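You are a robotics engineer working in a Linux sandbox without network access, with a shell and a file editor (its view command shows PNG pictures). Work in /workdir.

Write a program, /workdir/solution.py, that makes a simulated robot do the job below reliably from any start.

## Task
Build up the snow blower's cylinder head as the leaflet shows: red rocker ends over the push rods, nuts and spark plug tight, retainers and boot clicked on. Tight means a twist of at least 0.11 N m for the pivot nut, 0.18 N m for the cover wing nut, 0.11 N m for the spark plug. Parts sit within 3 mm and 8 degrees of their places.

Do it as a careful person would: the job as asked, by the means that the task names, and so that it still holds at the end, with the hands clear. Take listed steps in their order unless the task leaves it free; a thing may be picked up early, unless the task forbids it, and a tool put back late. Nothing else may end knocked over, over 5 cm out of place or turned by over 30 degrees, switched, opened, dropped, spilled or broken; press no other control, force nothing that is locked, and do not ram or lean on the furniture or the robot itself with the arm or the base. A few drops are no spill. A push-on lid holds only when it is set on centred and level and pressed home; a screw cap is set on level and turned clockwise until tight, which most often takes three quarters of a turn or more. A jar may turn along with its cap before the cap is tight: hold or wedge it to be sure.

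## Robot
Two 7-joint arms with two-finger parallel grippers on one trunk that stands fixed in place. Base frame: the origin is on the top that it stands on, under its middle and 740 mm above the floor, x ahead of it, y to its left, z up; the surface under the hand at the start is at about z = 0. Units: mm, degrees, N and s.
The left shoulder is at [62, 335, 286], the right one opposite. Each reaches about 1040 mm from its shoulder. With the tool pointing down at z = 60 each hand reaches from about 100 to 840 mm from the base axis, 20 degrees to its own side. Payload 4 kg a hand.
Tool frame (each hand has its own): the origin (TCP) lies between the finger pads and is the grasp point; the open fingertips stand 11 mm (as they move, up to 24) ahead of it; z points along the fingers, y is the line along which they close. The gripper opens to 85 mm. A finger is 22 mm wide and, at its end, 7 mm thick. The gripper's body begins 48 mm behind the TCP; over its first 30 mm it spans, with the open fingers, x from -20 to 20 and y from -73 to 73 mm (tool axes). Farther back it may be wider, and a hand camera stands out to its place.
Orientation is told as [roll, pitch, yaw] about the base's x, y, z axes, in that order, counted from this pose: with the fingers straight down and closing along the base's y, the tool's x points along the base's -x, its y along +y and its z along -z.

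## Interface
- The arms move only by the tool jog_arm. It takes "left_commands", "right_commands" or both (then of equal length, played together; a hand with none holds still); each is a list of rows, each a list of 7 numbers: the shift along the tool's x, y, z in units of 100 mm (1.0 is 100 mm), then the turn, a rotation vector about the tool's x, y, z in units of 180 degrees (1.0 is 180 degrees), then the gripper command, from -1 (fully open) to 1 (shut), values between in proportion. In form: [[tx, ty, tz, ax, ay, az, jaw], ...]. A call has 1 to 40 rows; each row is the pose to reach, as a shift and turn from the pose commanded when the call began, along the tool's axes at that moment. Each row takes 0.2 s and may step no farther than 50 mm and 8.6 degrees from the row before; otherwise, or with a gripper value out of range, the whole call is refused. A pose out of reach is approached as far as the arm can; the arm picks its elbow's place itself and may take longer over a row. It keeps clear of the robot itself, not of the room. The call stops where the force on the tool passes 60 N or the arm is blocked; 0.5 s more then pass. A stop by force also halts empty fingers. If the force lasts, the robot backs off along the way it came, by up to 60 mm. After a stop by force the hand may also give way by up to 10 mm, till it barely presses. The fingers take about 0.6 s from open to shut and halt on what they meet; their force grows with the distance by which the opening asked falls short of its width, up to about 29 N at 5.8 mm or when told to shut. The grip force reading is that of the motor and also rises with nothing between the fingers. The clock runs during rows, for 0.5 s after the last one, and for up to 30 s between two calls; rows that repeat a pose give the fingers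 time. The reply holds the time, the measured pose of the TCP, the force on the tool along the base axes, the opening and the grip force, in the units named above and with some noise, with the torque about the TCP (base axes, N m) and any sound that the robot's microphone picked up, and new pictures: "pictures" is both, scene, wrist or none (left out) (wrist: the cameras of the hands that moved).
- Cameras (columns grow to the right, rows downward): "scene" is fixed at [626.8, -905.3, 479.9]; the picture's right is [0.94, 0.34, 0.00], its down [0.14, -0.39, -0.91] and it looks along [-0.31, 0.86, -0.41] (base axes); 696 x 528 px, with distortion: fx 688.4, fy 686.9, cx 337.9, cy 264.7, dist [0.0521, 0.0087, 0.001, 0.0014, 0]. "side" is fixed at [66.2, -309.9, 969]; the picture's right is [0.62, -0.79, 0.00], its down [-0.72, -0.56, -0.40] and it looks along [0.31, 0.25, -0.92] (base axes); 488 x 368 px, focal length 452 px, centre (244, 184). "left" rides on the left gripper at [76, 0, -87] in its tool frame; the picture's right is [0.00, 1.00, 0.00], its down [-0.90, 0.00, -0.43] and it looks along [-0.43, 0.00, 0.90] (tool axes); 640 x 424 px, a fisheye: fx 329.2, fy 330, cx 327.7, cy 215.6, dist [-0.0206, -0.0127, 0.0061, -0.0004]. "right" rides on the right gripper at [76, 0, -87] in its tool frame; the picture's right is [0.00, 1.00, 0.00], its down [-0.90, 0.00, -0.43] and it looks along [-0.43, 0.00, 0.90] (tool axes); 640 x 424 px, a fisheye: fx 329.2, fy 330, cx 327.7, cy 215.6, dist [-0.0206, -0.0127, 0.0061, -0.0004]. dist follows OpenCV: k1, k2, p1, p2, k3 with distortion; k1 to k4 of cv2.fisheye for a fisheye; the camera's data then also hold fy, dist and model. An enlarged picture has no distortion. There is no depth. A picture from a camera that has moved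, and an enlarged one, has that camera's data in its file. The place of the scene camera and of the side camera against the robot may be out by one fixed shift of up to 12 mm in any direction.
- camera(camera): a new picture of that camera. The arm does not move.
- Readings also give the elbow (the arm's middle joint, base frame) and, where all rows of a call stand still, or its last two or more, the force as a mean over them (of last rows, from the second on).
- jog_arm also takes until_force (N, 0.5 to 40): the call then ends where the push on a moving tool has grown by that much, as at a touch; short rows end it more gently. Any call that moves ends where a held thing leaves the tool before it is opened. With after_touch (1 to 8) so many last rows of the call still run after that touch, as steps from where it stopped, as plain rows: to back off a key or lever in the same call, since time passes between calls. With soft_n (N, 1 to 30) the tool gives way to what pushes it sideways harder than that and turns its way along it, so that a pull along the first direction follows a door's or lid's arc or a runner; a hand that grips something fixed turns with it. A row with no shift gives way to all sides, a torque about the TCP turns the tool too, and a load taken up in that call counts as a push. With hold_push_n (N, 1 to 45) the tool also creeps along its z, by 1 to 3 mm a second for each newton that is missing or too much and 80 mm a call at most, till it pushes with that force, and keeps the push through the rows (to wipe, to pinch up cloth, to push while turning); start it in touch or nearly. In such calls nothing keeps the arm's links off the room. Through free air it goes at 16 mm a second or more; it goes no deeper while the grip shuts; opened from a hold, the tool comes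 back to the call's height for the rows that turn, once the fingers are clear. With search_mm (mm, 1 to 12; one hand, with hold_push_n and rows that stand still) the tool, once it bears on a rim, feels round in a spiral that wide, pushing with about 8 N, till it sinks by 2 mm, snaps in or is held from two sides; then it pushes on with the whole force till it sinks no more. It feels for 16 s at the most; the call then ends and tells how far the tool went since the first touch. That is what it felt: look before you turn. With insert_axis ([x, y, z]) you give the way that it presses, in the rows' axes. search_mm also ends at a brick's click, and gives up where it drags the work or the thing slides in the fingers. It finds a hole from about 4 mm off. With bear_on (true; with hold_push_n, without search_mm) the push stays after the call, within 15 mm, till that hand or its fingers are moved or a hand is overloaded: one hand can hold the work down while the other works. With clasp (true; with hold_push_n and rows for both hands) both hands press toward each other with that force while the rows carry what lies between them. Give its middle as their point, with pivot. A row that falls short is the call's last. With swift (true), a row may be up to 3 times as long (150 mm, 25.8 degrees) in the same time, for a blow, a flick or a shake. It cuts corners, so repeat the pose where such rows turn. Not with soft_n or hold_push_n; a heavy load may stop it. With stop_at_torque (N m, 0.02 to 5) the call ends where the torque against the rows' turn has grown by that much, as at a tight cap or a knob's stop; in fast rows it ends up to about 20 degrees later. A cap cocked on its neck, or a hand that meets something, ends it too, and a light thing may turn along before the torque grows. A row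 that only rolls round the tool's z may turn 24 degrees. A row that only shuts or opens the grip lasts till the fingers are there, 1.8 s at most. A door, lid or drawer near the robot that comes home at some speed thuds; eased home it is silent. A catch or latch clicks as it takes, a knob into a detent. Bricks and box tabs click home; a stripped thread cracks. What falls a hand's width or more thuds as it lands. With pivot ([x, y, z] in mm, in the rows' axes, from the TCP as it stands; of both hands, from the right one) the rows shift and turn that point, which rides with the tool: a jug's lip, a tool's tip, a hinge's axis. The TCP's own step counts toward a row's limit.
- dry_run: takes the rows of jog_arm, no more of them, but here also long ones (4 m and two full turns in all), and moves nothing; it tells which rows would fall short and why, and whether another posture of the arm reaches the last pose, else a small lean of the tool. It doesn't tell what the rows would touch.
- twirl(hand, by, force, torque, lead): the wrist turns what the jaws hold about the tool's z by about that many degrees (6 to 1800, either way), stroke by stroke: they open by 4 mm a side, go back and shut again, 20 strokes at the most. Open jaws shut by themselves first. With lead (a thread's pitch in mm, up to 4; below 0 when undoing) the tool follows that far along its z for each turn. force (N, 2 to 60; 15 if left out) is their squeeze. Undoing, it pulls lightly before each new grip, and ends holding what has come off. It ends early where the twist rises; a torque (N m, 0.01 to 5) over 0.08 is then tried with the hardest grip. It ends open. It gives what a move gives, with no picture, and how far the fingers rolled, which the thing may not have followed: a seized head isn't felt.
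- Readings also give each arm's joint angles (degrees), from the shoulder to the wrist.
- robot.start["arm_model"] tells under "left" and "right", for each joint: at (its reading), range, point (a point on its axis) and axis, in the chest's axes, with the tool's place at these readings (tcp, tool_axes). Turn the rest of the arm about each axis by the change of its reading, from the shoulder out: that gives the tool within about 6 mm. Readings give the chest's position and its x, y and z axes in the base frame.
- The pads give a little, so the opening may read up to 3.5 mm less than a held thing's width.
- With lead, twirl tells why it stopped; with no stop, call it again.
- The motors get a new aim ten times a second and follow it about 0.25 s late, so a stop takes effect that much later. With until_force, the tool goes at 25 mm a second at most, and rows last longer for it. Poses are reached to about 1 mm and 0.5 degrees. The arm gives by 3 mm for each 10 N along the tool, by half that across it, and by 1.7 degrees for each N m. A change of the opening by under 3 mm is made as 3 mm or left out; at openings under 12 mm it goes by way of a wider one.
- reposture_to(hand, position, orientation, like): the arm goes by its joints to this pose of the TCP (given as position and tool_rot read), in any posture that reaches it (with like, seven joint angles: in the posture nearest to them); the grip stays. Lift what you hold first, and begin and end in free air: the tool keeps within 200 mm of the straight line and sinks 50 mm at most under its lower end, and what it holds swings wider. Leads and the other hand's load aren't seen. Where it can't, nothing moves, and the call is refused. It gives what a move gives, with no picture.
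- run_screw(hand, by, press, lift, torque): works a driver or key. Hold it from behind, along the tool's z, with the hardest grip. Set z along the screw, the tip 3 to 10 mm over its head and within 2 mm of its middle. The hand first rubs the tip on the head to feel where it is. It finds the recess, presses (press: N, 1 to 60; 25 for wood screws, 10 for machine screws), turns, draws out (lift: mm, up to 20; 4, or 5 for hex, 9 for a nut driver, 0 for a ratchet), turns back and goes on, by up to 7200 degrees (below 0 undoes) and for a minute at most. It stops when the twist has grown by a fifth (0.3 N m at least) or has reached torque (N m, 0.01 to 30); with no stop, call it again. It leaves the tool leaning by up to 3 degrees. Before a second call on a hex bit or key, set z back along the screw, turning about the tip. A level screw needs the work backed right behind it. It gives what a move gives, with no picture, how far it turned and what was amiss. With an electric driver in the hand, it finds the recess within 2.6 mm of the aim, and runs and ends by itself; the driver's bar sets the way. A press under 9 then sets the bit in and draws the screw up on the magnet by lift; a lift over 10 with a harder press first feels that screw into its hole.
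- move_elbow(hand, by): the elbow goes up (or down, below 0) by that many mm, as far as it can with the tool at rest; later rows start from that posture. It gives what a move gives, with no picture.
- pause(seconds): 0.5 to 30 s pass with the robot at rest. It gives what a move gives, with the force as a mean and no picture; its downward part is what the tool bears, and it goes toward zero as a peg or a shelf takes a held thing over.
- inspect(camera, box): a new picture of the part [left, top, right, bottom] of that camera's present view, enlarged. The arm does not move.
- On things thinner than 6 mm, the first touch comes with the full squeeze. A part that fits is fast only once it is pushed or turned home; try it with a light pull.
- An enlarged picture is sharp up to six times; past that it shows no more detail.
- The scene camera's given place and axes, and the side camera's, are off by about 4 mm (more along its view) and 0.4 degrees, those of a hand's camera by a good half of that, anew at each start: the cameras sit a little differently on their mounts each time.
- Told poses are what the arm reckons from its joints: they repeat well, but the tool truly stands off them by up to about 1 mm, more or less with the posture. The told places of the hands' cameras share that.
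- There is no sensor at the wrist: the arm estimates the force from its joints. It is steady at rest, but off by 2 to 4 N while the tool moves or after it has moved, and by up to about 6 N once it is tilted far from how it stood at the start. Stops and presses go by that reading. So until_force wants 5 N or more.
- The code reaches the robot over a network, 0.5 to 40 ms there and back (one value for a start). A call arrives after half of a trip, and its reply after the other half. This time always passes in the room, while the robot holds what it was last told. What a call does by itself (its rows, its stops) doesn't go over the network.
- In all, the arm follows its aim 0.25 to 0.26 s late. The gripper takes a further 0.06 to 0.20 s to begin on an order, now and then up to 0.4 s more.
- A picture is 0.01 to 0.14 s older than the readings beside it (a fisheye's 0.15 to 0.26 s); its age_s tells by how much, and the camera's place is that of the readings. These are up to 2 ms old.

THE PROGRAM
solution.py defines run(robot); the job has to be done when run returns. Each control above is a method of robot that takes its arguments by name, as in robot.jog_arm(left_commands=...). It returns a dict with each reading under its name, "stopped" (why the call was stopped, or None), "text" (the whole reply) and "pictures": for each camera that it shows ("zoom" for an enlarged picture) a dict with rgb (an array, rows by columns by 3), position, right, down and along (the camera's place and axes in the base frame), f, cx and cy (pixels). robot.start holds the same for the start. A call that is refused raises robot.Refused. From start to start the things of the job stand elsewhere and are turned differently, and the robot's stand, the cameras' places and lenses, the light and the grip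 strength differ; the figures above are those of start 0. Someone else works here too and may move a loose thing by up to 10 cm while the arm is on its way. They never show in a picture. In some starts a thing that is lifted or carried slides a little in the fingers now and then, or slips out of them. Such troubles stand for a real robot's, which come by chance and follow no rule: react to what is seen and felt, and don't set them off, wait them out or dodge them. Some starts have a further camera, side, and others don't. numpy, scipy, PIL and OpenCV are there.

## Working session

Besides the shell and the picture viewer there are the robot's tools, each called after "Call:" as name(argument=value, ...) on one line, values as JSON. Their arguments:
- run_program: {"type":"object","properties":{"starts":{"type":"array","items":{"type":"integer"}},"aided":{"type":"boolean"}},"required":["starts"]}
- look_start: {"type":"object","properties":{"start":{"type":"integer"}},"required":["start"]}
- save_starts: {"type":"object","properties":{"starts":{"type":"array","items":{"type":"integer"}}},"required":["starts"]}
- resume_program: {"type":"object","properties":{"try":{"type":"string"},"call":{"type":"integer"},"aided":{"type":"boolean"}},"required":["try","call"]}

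Start 0 reads:
clock: 0.0
left_position: [453.6, 75.3, 362.9]
left_tool_rot: [0.0, 0.0, 0.0]
left_contact_force: [0.0, 0.0, 0.0]
left_torque: [0.0, 0.0, 0.0]
left_finger_gap: 85.3
left_grasp_force: 0.2
left_joint angles: [21.1, 22.8, -18.9, 68.8, 7.2, 89.5, 141.3]
left_elbow: [212.9, 277.0, 673.9]
right_position: [457.2, -294.1, 323.2]
right_tool_rot: [-0.1, -0.1, 0.0]
right_contact_force: [0.0, 0.0, 0.0]
right_torque: [0.0, 0.0, 0.0]
right_finger_gap: 85.3
right_grasp_force: 0.0
right_joint angles: [-44.0, 33.0, -82.2, 87.8, 32.8, 87.6, 141.7]
right_elbow: [214.0, -493.0, 642.1]
chest position: [-0.1, -0.1, 285.8]
chest axes: [[1.0, 0.0, 0.0], [0.0, 1.0, 0.0], [0.0, 0.0, 1.0]]
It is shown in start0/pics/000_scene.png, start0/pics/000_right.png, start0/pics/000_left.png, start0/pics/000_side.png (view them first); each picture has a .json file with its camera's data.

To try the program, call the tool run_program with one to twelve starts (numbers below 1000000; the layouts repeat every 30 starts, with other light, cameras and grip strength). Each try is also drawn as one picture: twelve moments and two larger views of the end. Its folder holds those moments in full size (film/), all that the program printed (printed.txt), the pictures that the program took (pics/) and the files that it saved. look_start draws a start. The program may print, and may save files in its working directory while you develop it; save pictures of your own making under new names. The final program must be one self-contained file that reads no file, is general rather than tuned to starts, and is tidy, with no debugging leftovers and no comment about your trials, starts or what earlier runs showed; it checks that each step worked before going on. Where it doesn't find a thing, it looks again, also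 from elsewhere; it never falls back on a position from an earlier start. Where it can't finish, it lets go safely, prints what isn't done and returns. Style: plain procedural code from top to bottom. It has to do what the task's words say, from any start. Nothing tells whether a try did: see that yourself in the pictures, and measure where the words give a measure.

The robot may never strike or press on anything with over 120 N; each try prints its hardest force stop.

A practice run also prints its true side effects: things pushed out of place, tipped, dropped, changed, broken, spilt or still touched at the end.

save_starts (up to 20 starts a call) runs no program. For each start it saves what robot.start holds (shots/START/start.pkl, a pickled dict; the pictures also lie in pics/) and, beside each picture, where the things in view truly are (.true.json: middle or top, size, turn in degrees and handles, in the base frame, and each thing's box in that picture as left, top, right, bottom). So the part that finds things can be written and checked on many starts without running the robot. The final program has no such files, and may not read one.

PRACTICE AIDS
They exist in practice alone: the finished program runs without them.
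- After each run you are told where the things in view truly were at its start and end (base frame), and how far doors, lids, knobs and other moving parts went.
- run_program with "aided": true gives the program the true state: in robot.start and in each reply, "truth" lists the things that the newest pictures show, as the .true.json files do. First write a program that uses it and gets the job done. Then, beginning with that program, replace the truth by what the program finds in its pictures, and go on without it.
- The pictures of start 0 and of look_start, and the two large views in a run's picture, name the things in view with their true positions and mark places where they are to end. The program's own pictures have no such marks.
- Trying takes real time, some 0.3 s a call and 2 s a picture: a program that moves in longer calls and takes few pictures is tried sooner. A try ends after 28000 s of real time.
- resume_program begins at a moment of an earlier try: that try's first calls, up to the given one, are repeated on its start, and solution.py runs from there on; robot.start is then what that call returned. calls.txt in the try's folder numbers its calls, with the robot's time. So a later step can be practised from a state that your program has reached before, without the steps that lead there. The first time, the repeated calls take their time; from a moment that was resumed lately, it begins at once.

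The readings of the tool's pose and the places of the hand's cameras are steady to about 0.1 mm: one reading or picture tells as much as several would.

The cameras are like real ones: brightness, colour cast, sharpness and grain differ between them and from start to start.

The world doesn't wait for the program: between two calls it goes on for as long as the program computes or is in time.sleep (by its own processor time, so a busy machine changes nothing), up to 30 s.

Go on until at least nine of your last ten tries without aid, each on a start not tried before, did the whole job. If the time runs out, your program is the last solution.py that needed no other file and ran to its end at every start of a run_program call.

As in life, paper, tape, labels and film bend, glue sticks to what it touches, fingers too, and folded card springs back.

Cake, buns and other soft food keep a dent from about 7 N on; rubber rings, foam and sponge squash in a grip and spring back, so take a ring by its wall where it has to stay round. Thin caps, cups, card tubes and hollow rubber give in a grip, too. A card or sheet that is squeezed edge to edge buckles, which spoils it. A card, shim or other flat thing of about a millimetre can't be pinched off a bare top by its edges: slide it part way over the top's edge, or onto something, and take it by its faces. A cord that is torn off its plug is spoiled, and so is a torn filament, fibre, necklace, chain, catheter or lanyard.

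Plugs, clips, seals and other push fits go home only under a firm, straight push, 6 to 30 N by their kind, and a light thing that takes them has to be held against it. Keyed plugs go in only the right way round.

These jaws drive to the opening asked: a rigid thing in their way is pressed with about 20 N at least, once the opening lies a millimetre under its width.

```bash
cd /workdir; ls -laR . | head -50; for f in start0/pics/*.json; do echo $f; cat $f; echo; done; nproc; free -g; python3 -V; pip list 2>/dev/null
```

```text
.:
total 16
drwxr-xr-x  4 agent agent 4096 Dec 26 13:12 .
drwxr-xr-x 22 root  root  4096 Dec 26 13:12 ..
drwxr-xr-x  2 agent agent 4096 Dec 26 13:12 pics
drwxr-xr-x  3 agent agent 4096 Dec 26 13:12 start0

./pics:
total 8
drwxr-xr-x 2 agent agent 4096 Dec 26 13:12 .
drwxr-xr-x 4 agent agent 4096 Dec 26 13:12 ..

./start0:
total 12
drwxr-xr-x 3 agent agent 4096 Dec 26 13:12 .
drwxr-xr-x 4 agent agent 4096 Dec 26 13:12 ..
drwxr-xr-x 2 agent agent 4096 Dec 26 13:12 pics

./start0/pics:
total 1796
drwxr-xr-x 2 agent agent   4096 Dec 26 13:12 .
drwxr-xr-x 3 agent agent   4096 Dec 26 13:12 ..
-rw-r--r-- 1 agent agent    269 Jan  1  1970 000_left.json
-rw-r--r-- 1 agent agent 433945 Jan  1  1970 000_left.png
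-rw-r--r-- 1 agent agent    272 Jan  1  1970 000_right.json
-rw-r--r-- 1 agent agent 455570 Jan  1  1970 000_right.png
-rw-r--r-- 1 agent agent    270 Jan  1  1970 000_scene.json
-rw-r--r-- 1 agent agent 637190 Jan  1  1970 000_scene.png
-rw-r--r-- 1 agent agent    193 Jan  1  1970 000_side.json
-rw-r--r-- 1 agent agent 282372 Jan  1  1970 000_side.png
start0/pics/000_left.json
{"position": [377.4, 74.9, 450.0], "right": [-0.0018, 1.0, 0.0006], "down": [0.9029, 0.0014, 0.4298], "along": [0.4298, 0.0013, -0.9029], "f": 329.2, "cx": 327.7, "cy": 215.6, "fy": 330.0, "dist": [-0.0206, -0.0127, 0.0061, -0.0004], "model": "fisheye", "age_s": 0.248}
start0/pics/000_right.json
{"position": [381.3, -294.7, 409.8], "right": [-0.0024, 1.0, -0.0004], "down": [0.9018, 0.0023, 0.4324], "along": [0.4324, 0.0007, -0.9018], "f": 329.2, "cx": 327.7, "cy": 215.6, "fy": 330.0, "dist": [-0.0206, -0.0127, 0.0061, -0.0004], "model": "fisheye", "age_s": 0.214}
start0/pics/000_scene.json
{"position": [626.8, -905.3, 479.9], "right": [0.9412, 0.3378, 0.0], "down": [0.1393, -0.3881, -0.911], "along": [-0.3077, 0.8575, -0.4124], "f": 688.4, "cx": 337.9, "cy": 264.7, "fy": 686.9, "dist": [0.0521, 0.0087, 0.001, 0.0014, 0], "model": "radial", "age_s": 0.048}
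start0/pics/000_side.json
{"position": [66.2, -309.9, 969.0], "right": [0.6156, -0.788, 0.0], "down": [-0.7227, -0.5645, -0.3988], "along": [0.3143, 0.2455, -0.917], "f": 451.9, "cx": 244.0, "cy": 184.0, "age_s": 0.036}
2
               total        used        free      shared  buff/cache   available
Mem:               3           0           3           0           0           3
Swap:              0           0           0
Python 3.13.15
```

View /workdir/start0/pics/000_scene.png

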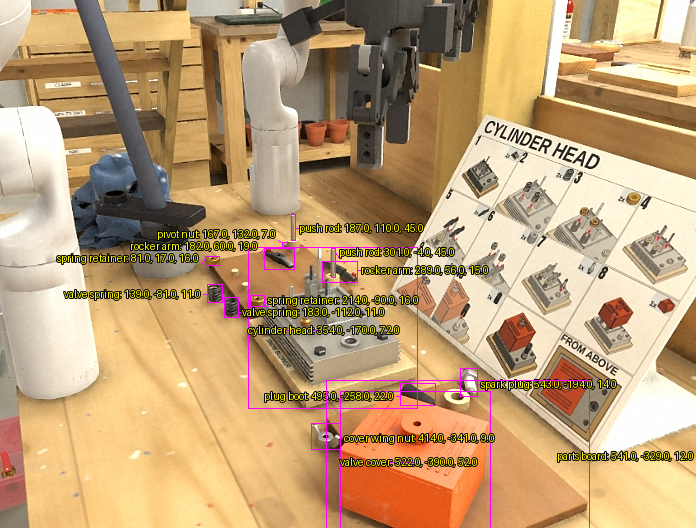

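View /workdir/start0/pics/000_right.png

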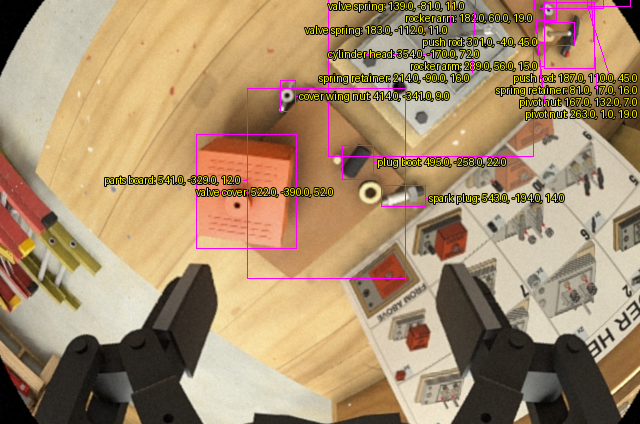

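View /workdir/start0/pics/000_left.png

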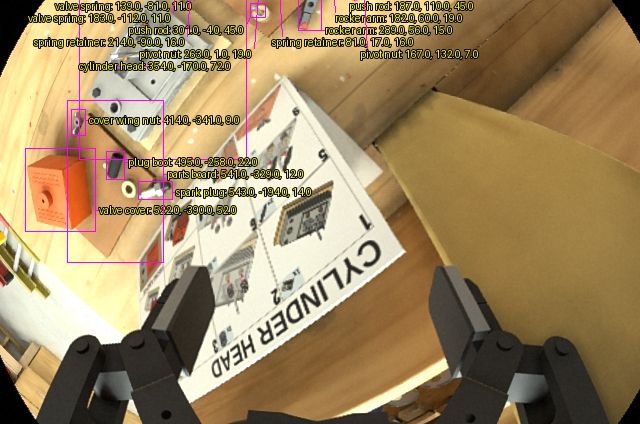

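View /workdir/start0/pics/000_side.png

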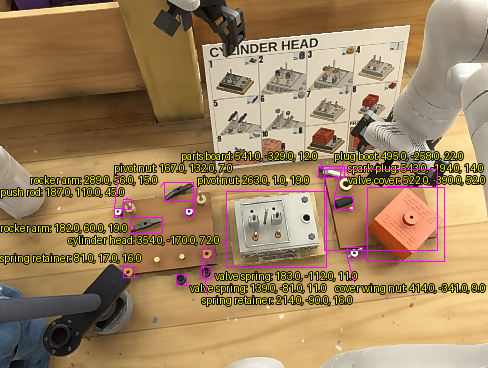

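Call:
save_starts(starts=[0,1,2,3,4,5,6,7,8,9,10,11,12,13,14,15,16,17,18,19])

```text
shots/0: start.pkl, pics/000_scene.true.json, pics/000_right.true.json, pics/000_left.true.json, pics/000_side.true.json
shots/1: start.pkl, pics/000_scene.true.json, pics/000_right.true.json, pics/000_left.true.json, pics/000_side.true.json
shots/2: start.pkl, pics/000_scene.true.json, pics/000_right.true.json, pics/000_left.true.json, pics/000_side.true.json
shots/3: start.pkl, pics/000_scene.true.json, pics/000_right.true.json, pics/000_left.true.json, pics/000_side.true.json
shots/4: start.pkl, pics/000_scene.true.json, pics/000_right.true.json, pics/000_left.true.json, pics/000_side.true.json
shots/5: start.pkl, pics/000_scene.true.json, pics/000_right.true.json, pics/000_left.true.json, pics/000_side.true.json
shots/6: start.pkl, pics/000_scene.true.json, pics/000_right.true.json, pics/000_left.true.json, pics/000_side.true.json
shots/7: start.pkl, pics/000_scene.true.json, pics/000_right.true.json, pics/000_left.true.json, pics/000_side.true.json
shots/8: start.pkl, pics/000_scene.true.json, pics/000_right.true.json, pics/000_left.true.json, pics/000_side.true.json
shots/9: start.pkl, pics/000_scene.true.json, pics/000_right.true.json, pics/000_left.true.json, pics/000_side.true.json
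shots/10: start.pkl, pics/000_scene.true.json, pics/000_right.true.json, pics/000_left.true.json, pics/000_side.true.json
shots/11: start.pkl, pics/000_scene.true.json, pics/000_right.true.json, pics/000_left.true.json, pics/000_side.true.json
shots/12: start.pkl, pics/000_scene.true.json, pics/000_right.true.json, pics/000_left.true.json, pics/000_side.true.json
shots/13: start.pkl, pics/000_scene.true.json, pics/000_right.true.json, pics/000_left.true.json, pics/000_side.true.json
shots/14: start.pkl, pics/000_scene.true.json, pics/000_right.true.json, pics/000_left.true.json, pics/000_side.true.json
shots/15: start.pkl, pics/000_scene.true.json, pics/000_right.true.json, pics/000_left.true.json, pics/000_side.true.json
shots/16: start.pkl, pics/000_scene.true.json, pics/000_right.true.json, pics/000_left.true.json, pics/000_side.true.json
shots/17: start.pkl, pics/000_scene.true.json, pics/000_right.true.json, pics/000_left.true.json, pics/000_side.true.json
shots/18: start.pkl, pics/000_scene.true.json, pics/000_right.true.json, pics/000_left.true.json, pics/000_side.true.json
shots/19: start.pkl, pics/000_scene.true.json, pics/000_right.true.json, pics/000_left.true.json, pics/000_side.true.json
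```

```bash
cd /workdir; python3 -c "
import numpy, scipy, PIL, cv2
print(numpy.__version__, scipy.__version__, PIL.__version__, cv2.__version__)
import pkgutil
print([m.name for m in pkgutil.iter_modules() if not m.name.startswith('_')])
"; which gcc g++ cc; lscpu | head -20
```

```text
2.3.5 1.16.1 12.3.0 4.12.0
['cv2', 'robot_link', 'abc', 'antigravity', 'argparse', 'ast', 'asyncio', 'base64', 'bdb', 'bisect', 'bz2', 'cProfile', 'calendar', 'cmd', 'code', 'codecs', 'codeop', 'collections', 'colorsys', 'compileall', 'concurrent', 'configparser', 'contextlib', 'contextvars', 'copy', 'copyreg', 'csv', 'ctypes', 'curses', 'dataclasses', 'datetime', 'dbm', 'decimal', 'difflib', 'dis', 'doctest', 'email', 'encodings', 'ensurepip', 'enum', 'filecmp', 'fileinput', 'fnmatch', 'fractions', 'ftplib', 'functools', 'genericpath', 'getopt', 'getpass', 'gettext', 'glob', 'graphlib', 'gzip', 'hashlib', 'heapq', 'hmac', 'html', 'http', 'idlelib', 'imaplib', 'importlib', 'inspect', 'io', 'ipaddress', 'json', 'keyword', 'linecache', 'locale', 'logging', 'lzma', 'mailbox', 'mimetypes', 'modulefinder', 'multiprocessing', 'netrc', 'ntpath', 'nturl2path', 'numbers', 'opcode', 'operator', 'optparse', 'os', 'pathlib', 'pdb', 'pickle', 'pickletools', 'pkgutil', 'platform', 'plistlib', 'poplib', 'posixpath', 'pprint', 'profile', 'pstats', 'pty', 'py_compile', 'pyclbr', 'pydoc', 'pydoc_data', 'queue', 'quopri', 'random', 're', 'reprlib', 'rlcompleter', 'runpy', 'sched', 'secrets', 'selectors', 'shelve', 'shlex', 'shutil', 'signal', 'site', 'smtplib', 'socket', 'socketserver', 'sqlite3', 'sre_compile', 'sre_constants', 'sre_parse', 'ssl', 'stat', 'statistics', 'string', 'stringprep', 'struct', 'subprocess', 'symtable', 'sysconfig', 'tabnanny', 'tarfile', 'tempfile', 'test', 'textwrap', 'this',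 'threading', 'timeit', 'tkinter', 'token', 'tokenize', 'tomllib', 'trace', 'traceback', 'tracemalloc', 'tty', 'turtle', 'turtledemo', 'types', 'typing', 'unittest', 'urllib', 'uuid', 'venv', 'warnings', 'wave', 'weakref', 'webbrowser', 'wsgiref', 'xml', 'xmlrpc', 'zipapp', 'zipfile', 'zipimport', 'zoneinfo', 'array', 'binascii', 'cmath', 'fcntl', 'grp', 'math', 'mmap', 'pyexpat', 'readline', 'resource', 'select', 'syslog', 'termios', 'unicodedata', 'xxlimited', 'xxlimited_35', 'xxsubtype', 'zlib', 'OpenGL', 'PIL', 'absl', 'etils', 'fsspec', 'glfw', 'importlib_resources', 'mujoco', 'numpy', 'scipy', 'typing_extensions', 'zipp']which: no gcc in (/usr/local/sbin:/usr/local/bin:/usr/sbin:/usr/bin:/sbin:/bin)
which: no g++ in (/usr/local/sbin:/usr/local/bin:/usr/sbin:/usr/bin:/sbin:/bin)
which: no cc in (/usr/local/sbin:/usr/local/bin:/usr/sbin:/usr/bin:/sbin:/bin)
bash: lscpu: command not found
```

Call:
save_starts(starts=[20,21,22,23,24,25,26,27,28,29])

```text
shots/20: start.pkl, pics/000_scene.true.json, pics/000_right.true.json, pics/000_left.true.json, pics/000_side.true.json
shots/21: start.pkl, pics/000_scene.true.json, pics/000_right.true.json, pics/000_left.true.json, pics/000_side.true.json
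shots/22: start.pkl, pics/000_scene.true.json, pics/000_right.true.json, pics/000_left.true.json, pics/000_side.true.json
shots/23: start.pkl, pics/000_scene.true.json, pics/000_right.true.json, pics/000_left.true.json, pics/000_side.true.json
shots/24: start.pkl, pics/000_scene.true.json, pics/000_right.true.json, pics/000_left.true.json, pics/000_side.true.json
shots/25: start.pkl, pics/000_scene.true.json, pics/000_right.true.json, pics/000_left.true.json, pics/000_side.true.json
shots/26: start.pkl, pics/000_scene.true.json, pics/000_right.true.json, pics/000_left.true.json, pics/000_side.true.json
shots/27: start.pkl, pics/000_scene.true.json, pics/000_right.true.json, pics/000_left.true.json, pics/000_side.true.json
shots/28: start.pkl, pics/000_scene.true.json, pics/000_right.true.json, pics/000_left.true.json, pics/000_side.true.json
shots/29: start.pkl, pics/000_scene.true.json, pics/000_right.true.json, pics/000_left.true.json, pics/000_side.true.json
```

```bash
cd /workdir; cat shots/0/pics/000_side.true.json; echo; python3 -c "
import pickle
s=pickle.load(open('shots/0/start.pkl','rb'))
for k,v in s.items():
    if k=='pictures':
        for n,p in v.items(): print(n,{a:(b if a!='rgb' else b.shape) for a,b in p.items()})
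    else: print(k,repr(v))
"
```

```text
{"time_s": 0.0, "things": [{"name": "cylinder head", "centre": [354.0, -170.0, 72.0], "size": [200.0, 150.0, 144.0], "yaw": -45.0, "tilt": 0, "foot_top_z": [0.0, 144.0], "box": [226, 191, 326, 267]}, {"name": "valve spring", "centre": [139.0, -81.0, 11.0], "size": [20.0, 20.0, 22.0], "yaw": -70.0, "tilt": 0, "foot_top_z": [0.0, 22.0], "box": [176, 274, 186, 285]}, {"name": "push rod", "centre": [187.0, 110.0, 45.0], "size": [6.0, 6.0, 66.0], "yaw": -45.0, "tilt": 0, "foot_top_z": [12.0, 78.0], "box": [123, 199, 131, 209]}, {"name": "rocker arm", "centre": [182.0, 60.0, 19.0], "size": [14.0, 72.0, 13.0], "yaw": 59.0, "tilt": 0, "foot_top_z": [12.0, 25.0], "box": [130, 217, 162, 233]}, {"name": "valve spring", "centre": [183.0, -112.0, 11.0], "size": [20.0, 20.0, 22.0], "yaw": 39.0, "tilt": 0, "foot_top_z": [0.0, 22.0], "box": [201, 266, 211, 278]}, {"name": "push rod", "centre": [301.0, -4.0, 45.0], "size": [6.0, 6.0, 66.0], "yaw": -45.0, "tilt": 0, "foot_top_z": [12.0, 78.0]}, {"name": "rocker arm", "centre": [289.0, 56.0, 15.0], "size": [14.0, 72.0, 13.0], "yaw": -103.0, "tilt": 24, "foot_top_z": [0.0, 31.0], "box": [164, 182, 193, 201]}, {"name": "valve cover", "centre": [522.0, -390.0, 52.0], "size": [102.0, 106.0, 79.0], "yaw": -99.0, "tilt": 0, "foot_top_z": [12.0, 91.0], "box": [367, 187, 444, 261]}, {"name": "spring retainer", "centre": [81.0, 17.0, 16.0], "size": [22.0, 22.0, 8.0], "yaw": 26.0, "tilt": 0, "foot_top_z": [12.0, 20.0], "box": [123, 267, 134, 277]}, {"name": "pivot nut", "centre": [167.0, 132.0, 7.0], "size": [17.0, 17.0, 13.0], "yaw": -173.0, "tilt": 0, "foot_top_z": [0.0, 13.0], "box": [114, 208, 123, 217]}, {"name": "spring retainer", "centre": [214.0, -90.0, 16.0], "size": [22.0, 22.0, 8.0], "yaw": -45.0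, "tilt": 0, "foot_top_z": [12.0, 20.0], "box": [202, 249, 212, 259]}, {"name": "pivot nut", "centre": [263.0, 1.0, 19.0], "size": [17.0, 17.0, 13.0], "yaw": -141.0, "tilt": 0, "foot_top_z": [12.0, 25.0], "box": [185, 208, 193, 217]}, {"name": "cover wing nut", "centre": [414.0, -341.0, 9.0], "size": [37.0, 16.0, 18.0], "yaw": 160.0, "tilt": 0, "foot_top_z": [0.0, 19.0], "box": [347, 247, 362, 258]}, {"name": "spark plug", "centre": [543.0, -194.0, 14.0], "size": [20.0, 23.0, 60.0], "yaw": 15.0, "tilt": 80, "foot_top_z": [-3.0, 32.0], "box": [318, 166, 344, 177]}, {"name": "plug boot", "centre": [495.0, -258.0, 22.0], "size": [20.0, 20.0, 40.0], "yaw": 58.0, "tilt": 90, "foot_top_z": [9.0, 35.0], "box": [334, 196, 353, 209]}, {"name": "parts board", "centre": [541.0, -329.0, 12.0], "size": [220.0, 170.0, 23.0], "yaw": -45.0, "tilt": 0, "foot_top_z": [0.0, 23.0], "box": [324, 169, 437, 250]}]}
stopped None
text 'clock: 0.0\nleft_position: [453.6, 75.3, 362.9]\nleft_tool_rot: [0.0, 0.0, 0.0]\nleft_contact_force: [0.0, 0.0, 0.0]\nleft_torque: [0.0, 0.0, 0.0]\nleft_finger_gap: 85.3\nleft_grasp_force: 0.2\nleft_joint angles: [21.1, 22.8, -18.9, 68.8, 7.2, 89.5, 141.3]\nleft_elbow: [212.9, 277.0, 673.9]\nright_position: [457.2, -294.1, 323.2]\nright_tool_rot: [-0.1, -0.1, 0.0]\nright_contact_force: [0.0, 0.0, 0.0]\nright_torque: [0.0, 0.0, 0.0]\nright_finger_gap: 85.3\nright_grasp_force: 0.0\nright_joint angles: [-44.0, 33.0, -82.2, 87.8, 32.8, 87.6, 141.7]\nright_elbow: [214.0, -493.0, 642.1]\nchest position: [-0.1, -0.1, 285.8]\nchest axes: [[1.0, 0.0, 0.0], [0.0, 1.0, 0.0], [0.0, 0.0, 1.0]]'
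clock 0.0
left_position [453.6, 75.3, 362.9]
left_tool_rot [0.0, 0.0, 0.0]
left_contact_force [0.0, 0.0, 0.0]
left_torque [0.0, 0.0, 0.0]
left_finger_gap 85.3
left_grasp_force 0.2
left_joint angles [21.1, 22.8, -18.9, 68.8, 7.2, 89.5, 141.3]
left_elbow [212.9, 277.0, 673.9]
right_position [457.2, -294.1, 323.2]
right_tool_rot [-0.1, -0.1, 0.0]
right_contact_force [0.0, 0.0, 0.0]
right_torque [0.0, 0.0, 0.0]
right_finger_gap 85.3
right_grasp_force 0.0
right_joint angles [-44.0, 33.0, -82.2, 87.8, 32.8, 87.6, 141.7]
right_elbow [214.0, -493.0, 642.1]
chest position [-0.1, -0.1, 285.8]
chest axes [[1.0, 0.0, 0.0], [0.0, 1.0, 0.0], [0.0, 0.0, 1.0]]
scene {'position': array([ 626.8, -905.3,  479.9]), 'right': array([0.9412, 0.3378, 0.    ]), 'down': array([ 0.1393, -0.3881, -0.911 ]), 'along': array([-0.3077,  0.8575, -0.4124]), 'f': 688.4, 'cx': 337.9, 'cy': 264.7, 'fy': 686.9, 'dist': array([0.0521, 0.0087, 0.001 , 0.0014, 0.    ]), 'model': 'radial', 'age_s': 0.048, 'rgb': (528, 696, 3)}
right {'position': array([ 381.3, -294.7,  409.8]), 'right': array([-2.4e-03,  1.0e+00, -4.0e-04]), 'down': array([0.9018, 0.0023, 0.4324]), 'along': array([ 4.324e-01,  7.000e-04, -9.018e-01]), 'f': 329.2, 'cx': 327.7, 'cy': 215.6, 'fy': 330.0, 'dist': array([-0.0206, -0.0127,  0.0061, -0.0004]), 'model': 'fisheye', 'age_s': 0.214, 'rgb': (424, 640, 3)}
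left {'position': array([377.4,  74.9, 450. ]), 'right': array([-1.8e-03,  1.0e+00,  6.0e-04]), 'down': array([0.9029, 0.0014, 0.4298]), 'along': array([ 0.4298,  0.0013, -0.9029]), 'f': 329.2, 'cx': 327.7, 'cy': 215.6, 'fy': 330.0, 'dist': array([-0.0206, -0.0127,  0.0061, -0.0004]), 'model': 'fisheye', 'age_s': 0.248, 'rgb': (424, 640, 3)}
side {'position': array([  66.2, -309.9,  969. ]), 'right': array([ 0.6156, -0.788 ,  0.    ]), 'down': array([-0.7227, -0.5645, -0.3988]), 'along': array([ 0.3143,  0.2455, -0.917 ]), 'f': 451.9, 'cx': 244.0, 'cy': 184.0, 'age_s': 0.036, 'rgb': (368, 488, 3)}
arm_model {'left': {'at': [21.12, 22.84, -18.94, 68.78, 7.22, 89.53, 141.26], 'range': [[-175.0, 175.0], [-126.0, 126.0], [-175.0, 175.0], [2.0, 145.0], [-175.0, 175.0], [-117.0, 117.0], [-175.0, 175.0]], 'point': [[60.0, 330.0, -128.3], [61.9, 335.0, 0.0], [140.4, 311.5, 193.9], [212.7, 277.2, 388.6], [371.3, 141.8, 387.6], [453.8, 75.4, 386.7], [453.6, 75.2, 219.2]], 'axis': [[0.0, 0.0, -1.0], [0.3604, 0.9328, 0.0], [0.3621, -0.1399, 0.9216], [0.6199, 0.7745, -0.126], [0.78, -0.6257, -0.0087], [0.6258, 0.78, -0.0003], [-0.0006, 0.0001, -1.0]], 'slides': [False, False, False, False, False, False, False], 'tcp': [453.5, 75.3, 77.2], 'tool_axes': [[-1.0, 0.0, 0.0006], [0.0, 1.0, 0.0001], [-0.0006, 0.0001, -1.0]]}, 'right': {'at': [-43.96, 33.04, -82.24, 87.81, 32.85, 87.56, 141.69], 'range': [[-175.0, 175.0], [-126.0, 126.0], [-175.0, 175.0], [2.0, 145.0], [-175.0, 175.0], [-117.0, 117.0], [-175.0, 175.0]], 'point': [[60.0, -330.0, -128.3], [56.3, -333.9, 0.0], [134.4, -418.1, 176.4], [213.8, -493.4, 356.2], [373.9, -359.9, 351.0], [456.8, -294.2, 346.6], [457.1, -294.2, 179.2]], 'axis': [[0.0, 0.0, 1.0], [0.6942, 0.7198, 0.0], [-0.3924, 0.3785, -0.8383], [-0.5042, 0.6738, 0.5402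], [-0.7837, -0.6197, 0.0415], [-0.6203, 0.7843, -0.0021], [-0.0022, 0.0009, 1.0]], 'slides': [False, False, False, False, False, False, False], 'tcp': [457.4, -294.3, 37.1], 'tool_axes': [[-1.0, -0.0005, -0.0022], [-0.0005, 1.0, -0.0009], [0.0022, -0.0009, -1.0]]}}
```

```bash
cd /workdir; mkdir -p tmp; cat > tmp/mont.py <<'E'
import sys, cv2, numpy as np
def mont(files, out, cols=3, scale=1.0, labels=None):
    ims=[cv2.imread(f) if isinstance(f,str) else f for f in files]
    ims=[cv2.resize(i,None,fx=scale,fy=scale,interpolation=cv2.INTER_AREA if scale<1 else cv2.INTER_CUBIC) if scale!=1 else i.copy() for i in ims]
    h=max(i.shape[0] for i in ims); w=max(i.shape[1] for i in ims)
    rows=(len(ims)+cols-1)//cols
    M=np.zeros((rows*h,cols*w,3),np.uint8)
    for k,i in enumerate(ims):
        if labels: cv2.putText(i,str(labels[k]),(4,16),0,0.55,(0,0,0),3); cv2.putText(i,str(labels[k]),(4,16),0,0.55,(0,255,255),1)
        M[(k//cols)*h:(k//cols)*h+i.shape[0],(k%cols)*w:(k%cols)*w+i.shape[1]]=i
    cv2.imwrite(out,M)
if __name__=='__main__':
    import os
    mont(sys.argv[4:],sys.argv[1],int(sys.argv[2]),float(sys.argv[3]),[os.path.basename(f)[:-4] for f in sys.argv[4:]])
E
python3 - <<'E'
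import sys; sys.path.insert(0,'tmp')
from mont import mont
import os
for k in range(0,30,10):
    mont([f'shots/{i}/pics/000_scene.png' for i in range(k,k+10)],f'tmp/sc{k}.png',4,0.7,list(range(k,k+10)))
import json,pickle,glob
for i in range(30):
    s=pickle.load(open(f'shots/{i}/start.pkl','rb'))
    th={}
    for f in glob.glob(f'shots/{i}/pics/*.true.json'):
        for t in json.load(open(f))['things']:
            th[(t['name'],tuple(t['centre']))]=t
    h=[t for t in th.values() if t['name']=='cylinder head'][0]
    print(i,list(s['pictures']),s['left_position'],s['right_position'],s['chest position'],h['centre'],h['yaw'],h['size'],len(th))
E
```

```text
0 ['scene', 'right', 'left', 'side'] [453.6, 75.3, 362.9] [457.2, -294.1, 323.2] [-0.1, -0.1, 285.8] [354.0, -170.0, 72.0] -45.0 [200.0, 150.0, 144.0] 16
1 ['scene', 'right', 'left', 'side'] [453.2, -78.3, 363.8] [438.4, -627.5, 258.5] [-0.2, -0.1, 285.8] [358.0, -238.0, 72.0] -49.0 [200.0, 150.0, 144.0] 16
2 ['scene', 'right', 'left', 'side'] [369.6, 70.4, 368.0] [355.3, -291.8, 360.8] [0.0, 0.0, 285.7] [441.0, -149.0, 72.0] -135.0 [200.0, 150.0, 144.0] 16
3 ['scene', 'right', 'left', 'side'] [456.9, 53.9, 368.6] [443.7, -314.8, 285.7] [-0.1, -0.1, 285.6] [398.0, -135.0, 72.0] -151.0 [200.0, 150.0, 144.0] 16
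4 ['scene', 'right', 'left', 'side'] [445.4, 114.6, 311.1] [413.8, -200.0, 330.6] [-0.0, 0.2, 285.8] [268.0, -112.0, 72.0] 142.0 [200.0, 150.0, 144.0] 16
5 ['scene', 'right', 'left', 'side'] [539.3, 66.6, 291.4] [448.1, -366.5, 306.1] [-0.1, -0.0, 285.8] [354.0, -170.0, 72.0] -45.0 [200.0, 150.0, 144.0] 16
6 ['scene', 'right', 'left', 'side'] [374.5, -34.8, 351.1] [484.4, -520.4, 275.1] [-0.0, -0.0, 285.8] [331.0, -349.0, 72.0] -115.0 [200.0, 150.0, 144.0] 16
7 ['scene', 'right', 'left', 'side'] [369.4, 75.1, 328.1] [437.4, -322.4, 304.6] [-0.1, 0.0, 285.8] [353.0, -203.0, 72.0] -129.0 [200.0, 150.0, 144.0] 16
8 ['scene', 'right', 'left', 'side'] [367.8, 79.2, 341.4] [477.4, -260.0, 308.1] [-0.0, 0.1, 285.8] [317.0, -76.0, 72.0] -109.0 [200.0, 150.0, 144.0] 16
9 ['scene', 'right', 'left', 'side'] [454.4, 72.8, 367.5] [441.5, -460.1, 367.5] [-0.0, 0.0, 285.7] [336.0, -183.0, 72.0] -46.0 [200.0, 150.0, 144.0] 16
10 ['scene', 'right', 'left', 'side'] [349.8, 138.3, 359.0] [427.7, -167.7, 281.7] [0.1, -0.1, 285.7] [303.0, -58.0, 72.0] 40.0 [200.0, 150.0, 144.0] 16
11 ['scene', 'right', 'left', 'side'] [453.7, 73.6, 368.2] [372.3, -270.0, 359.8] [-0.2, -0.1, 285.7] [400.0, -129.0, 72.0] 138.0 [200.0, 150.0, 144.0] 16
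12 ['scene', 'right', 'left', 'side'] [541.1, 47.9, 310.1] [550.4, -433.8, 263.2] [-0.0, -0.0, 285.8] [368.0, -151.0, 72.0] 64.0 [200.0, 150.0, 144.0] 16
13 ['scene', 'right', 'left', 'side'] [440.0, 133.4, 303.8] [461.6, -287.4, 350.1] [-0.2, 0.1, 285.6] [283.0, -99.0, 72.0] -45.0 [200.0, 150.0, 144.0] 16
14 ['scene', 'right', 'left', 'side'] [349.3, 141.9, 366.7] [417.5, -192.0, 320.6] [-0.2, 0.1, 285.7] [267.0, -99.0, 72.0] -41.0 [200.0, 150.0, 144.0] 16
15 ['scene', 'right', 'left', 'side'] [457.8, -33.6, 369.1] [385.9, -571.5, 368.1] [-0.1, -0.0, 285.7] [368.0, -225.0, 72.0] 118.0 [200.0, 150.0, 144.0] 16
16 ['scene', 'right', 'left', 'side'] [458.7, 39.8, 368.6] [469.6, -415.7, 325.3] [-0.2, 0.0, 285.8] [284.0, -211.0, 72.0] -137.0 [200.0, 150.0, 144.0] 16
17 ['scene', 'right', 'left', 'side'] [542.7, 368.7, 273.3] [450.9, -92.2, 311.0] [-0.1, 0.1, 285.7] [210.0, -31.0, 72.0] 5.0 [200.0, 150.0, 144.0] 16
18 ['scene', 'right', 'left', 'side'] [373.3, -46.4, 288.7] [426.2, -559.4, 270.4] [-0.1, 0.1, 285.7] [396.0, -263.0, 72.0] 137.0 [200.0, 150.0, 144.0] 16
19 ['scene', 'right', 'left', 'side'] [451.6, -86.9, 273.6] [520.2, -546.8, 268.3] [0.1, 0.2, 285.9] [361.0, -231.0, 72.0] -44.0 [200.0, 150.0, 144.0] 16
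20 ['scene', 'right', 'left', 'side'] [459.4, -0.8, 368.2] [364.8, -481.6, 331.6] [-0.1, 0.2, 285.9] [383.0, -220.0, 72.0] -148.0 [200.0, 150.0, 144.0] 16
21 ['scene', 'right', 'left', 'side'] [456.8, 53.2, 368.4] [449.3, -306.2, 330.2] [-0.1, -0.0, 285.7] [375.0, -116.0, 72.0] -121.0 [200.0, 150.0, 144.0] 16
22 ['scene', 'right', 'left', 'side'] [375.0, -28.4, 324.7] [441.3, -520.0, 289.0] [0.0, 0.0, 285.6] [385.0, -305.0, 72.0] 29.0 [200.0, 150.0, 144.0] 16
23 ['scene', 'right', 'left', 'side'] [459.5, 10.9, 366.8] [424.6, -339.8, 274.4] [0.3, 0.1, 285.7] [354.0, -170.0, 72.0] -45.0 [200.0, 150.0, 144.0] 16
24 ['scene', 'right', 'left', 'side'] [440.0, 134.1, 268.3] [453.2, -300.1, 320.1] [0.1, -0.1, 285.7] [270.0, -110.0, 72.0] -150.0 [200.0, 150.0, 144.0] 16
25 ['scene', 'right', 'left', 'side'] [452.5, 80.2, 368.4] [460.6, -425.2, 325.1] [-0.1, -0.0, 286.0] [397.0, -124.0, 72.0] -129.0 [200.0, 150.0, 144.0] 16
26 ['scene', 'right', 'left', 'side'] [453.5, 74.9, 367.1] [498.7, -503.1, 263.6] [-0.1, -0.1, 285.6] [358.0, -173.0, 72.0] 39.0 [200.0, 150.0, 144.0] 16
27 ['scene', 'right', 'left', 'side'] [459.0, 10.4, 367.5] [297.1, -730.3, 299.4] [0.2, -0.0, 285.7] [387.0, -136.0, 72.0] -127.0 [200.0, 150.0, 144.0] 16
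28 ['scene', 'right', 'left', 'side'] [459.6, -19.2, 367.7] [393.5, -545.6, 353.0] [-0.0, 0.1, 285.7] [357.0, -257.0, 72.0] -42.0 [200.0, 150.0, 144.0] 16
29 ['scene', 'right', 'left', 'side'] [543.1, 6.0, 305.0] [446.3, -440.4, 360.7] [0.0, 0.1, 285.8] [354.0, -170.0, 72.0] -45.0 [200.0, 150.0, 144.0] 16
```

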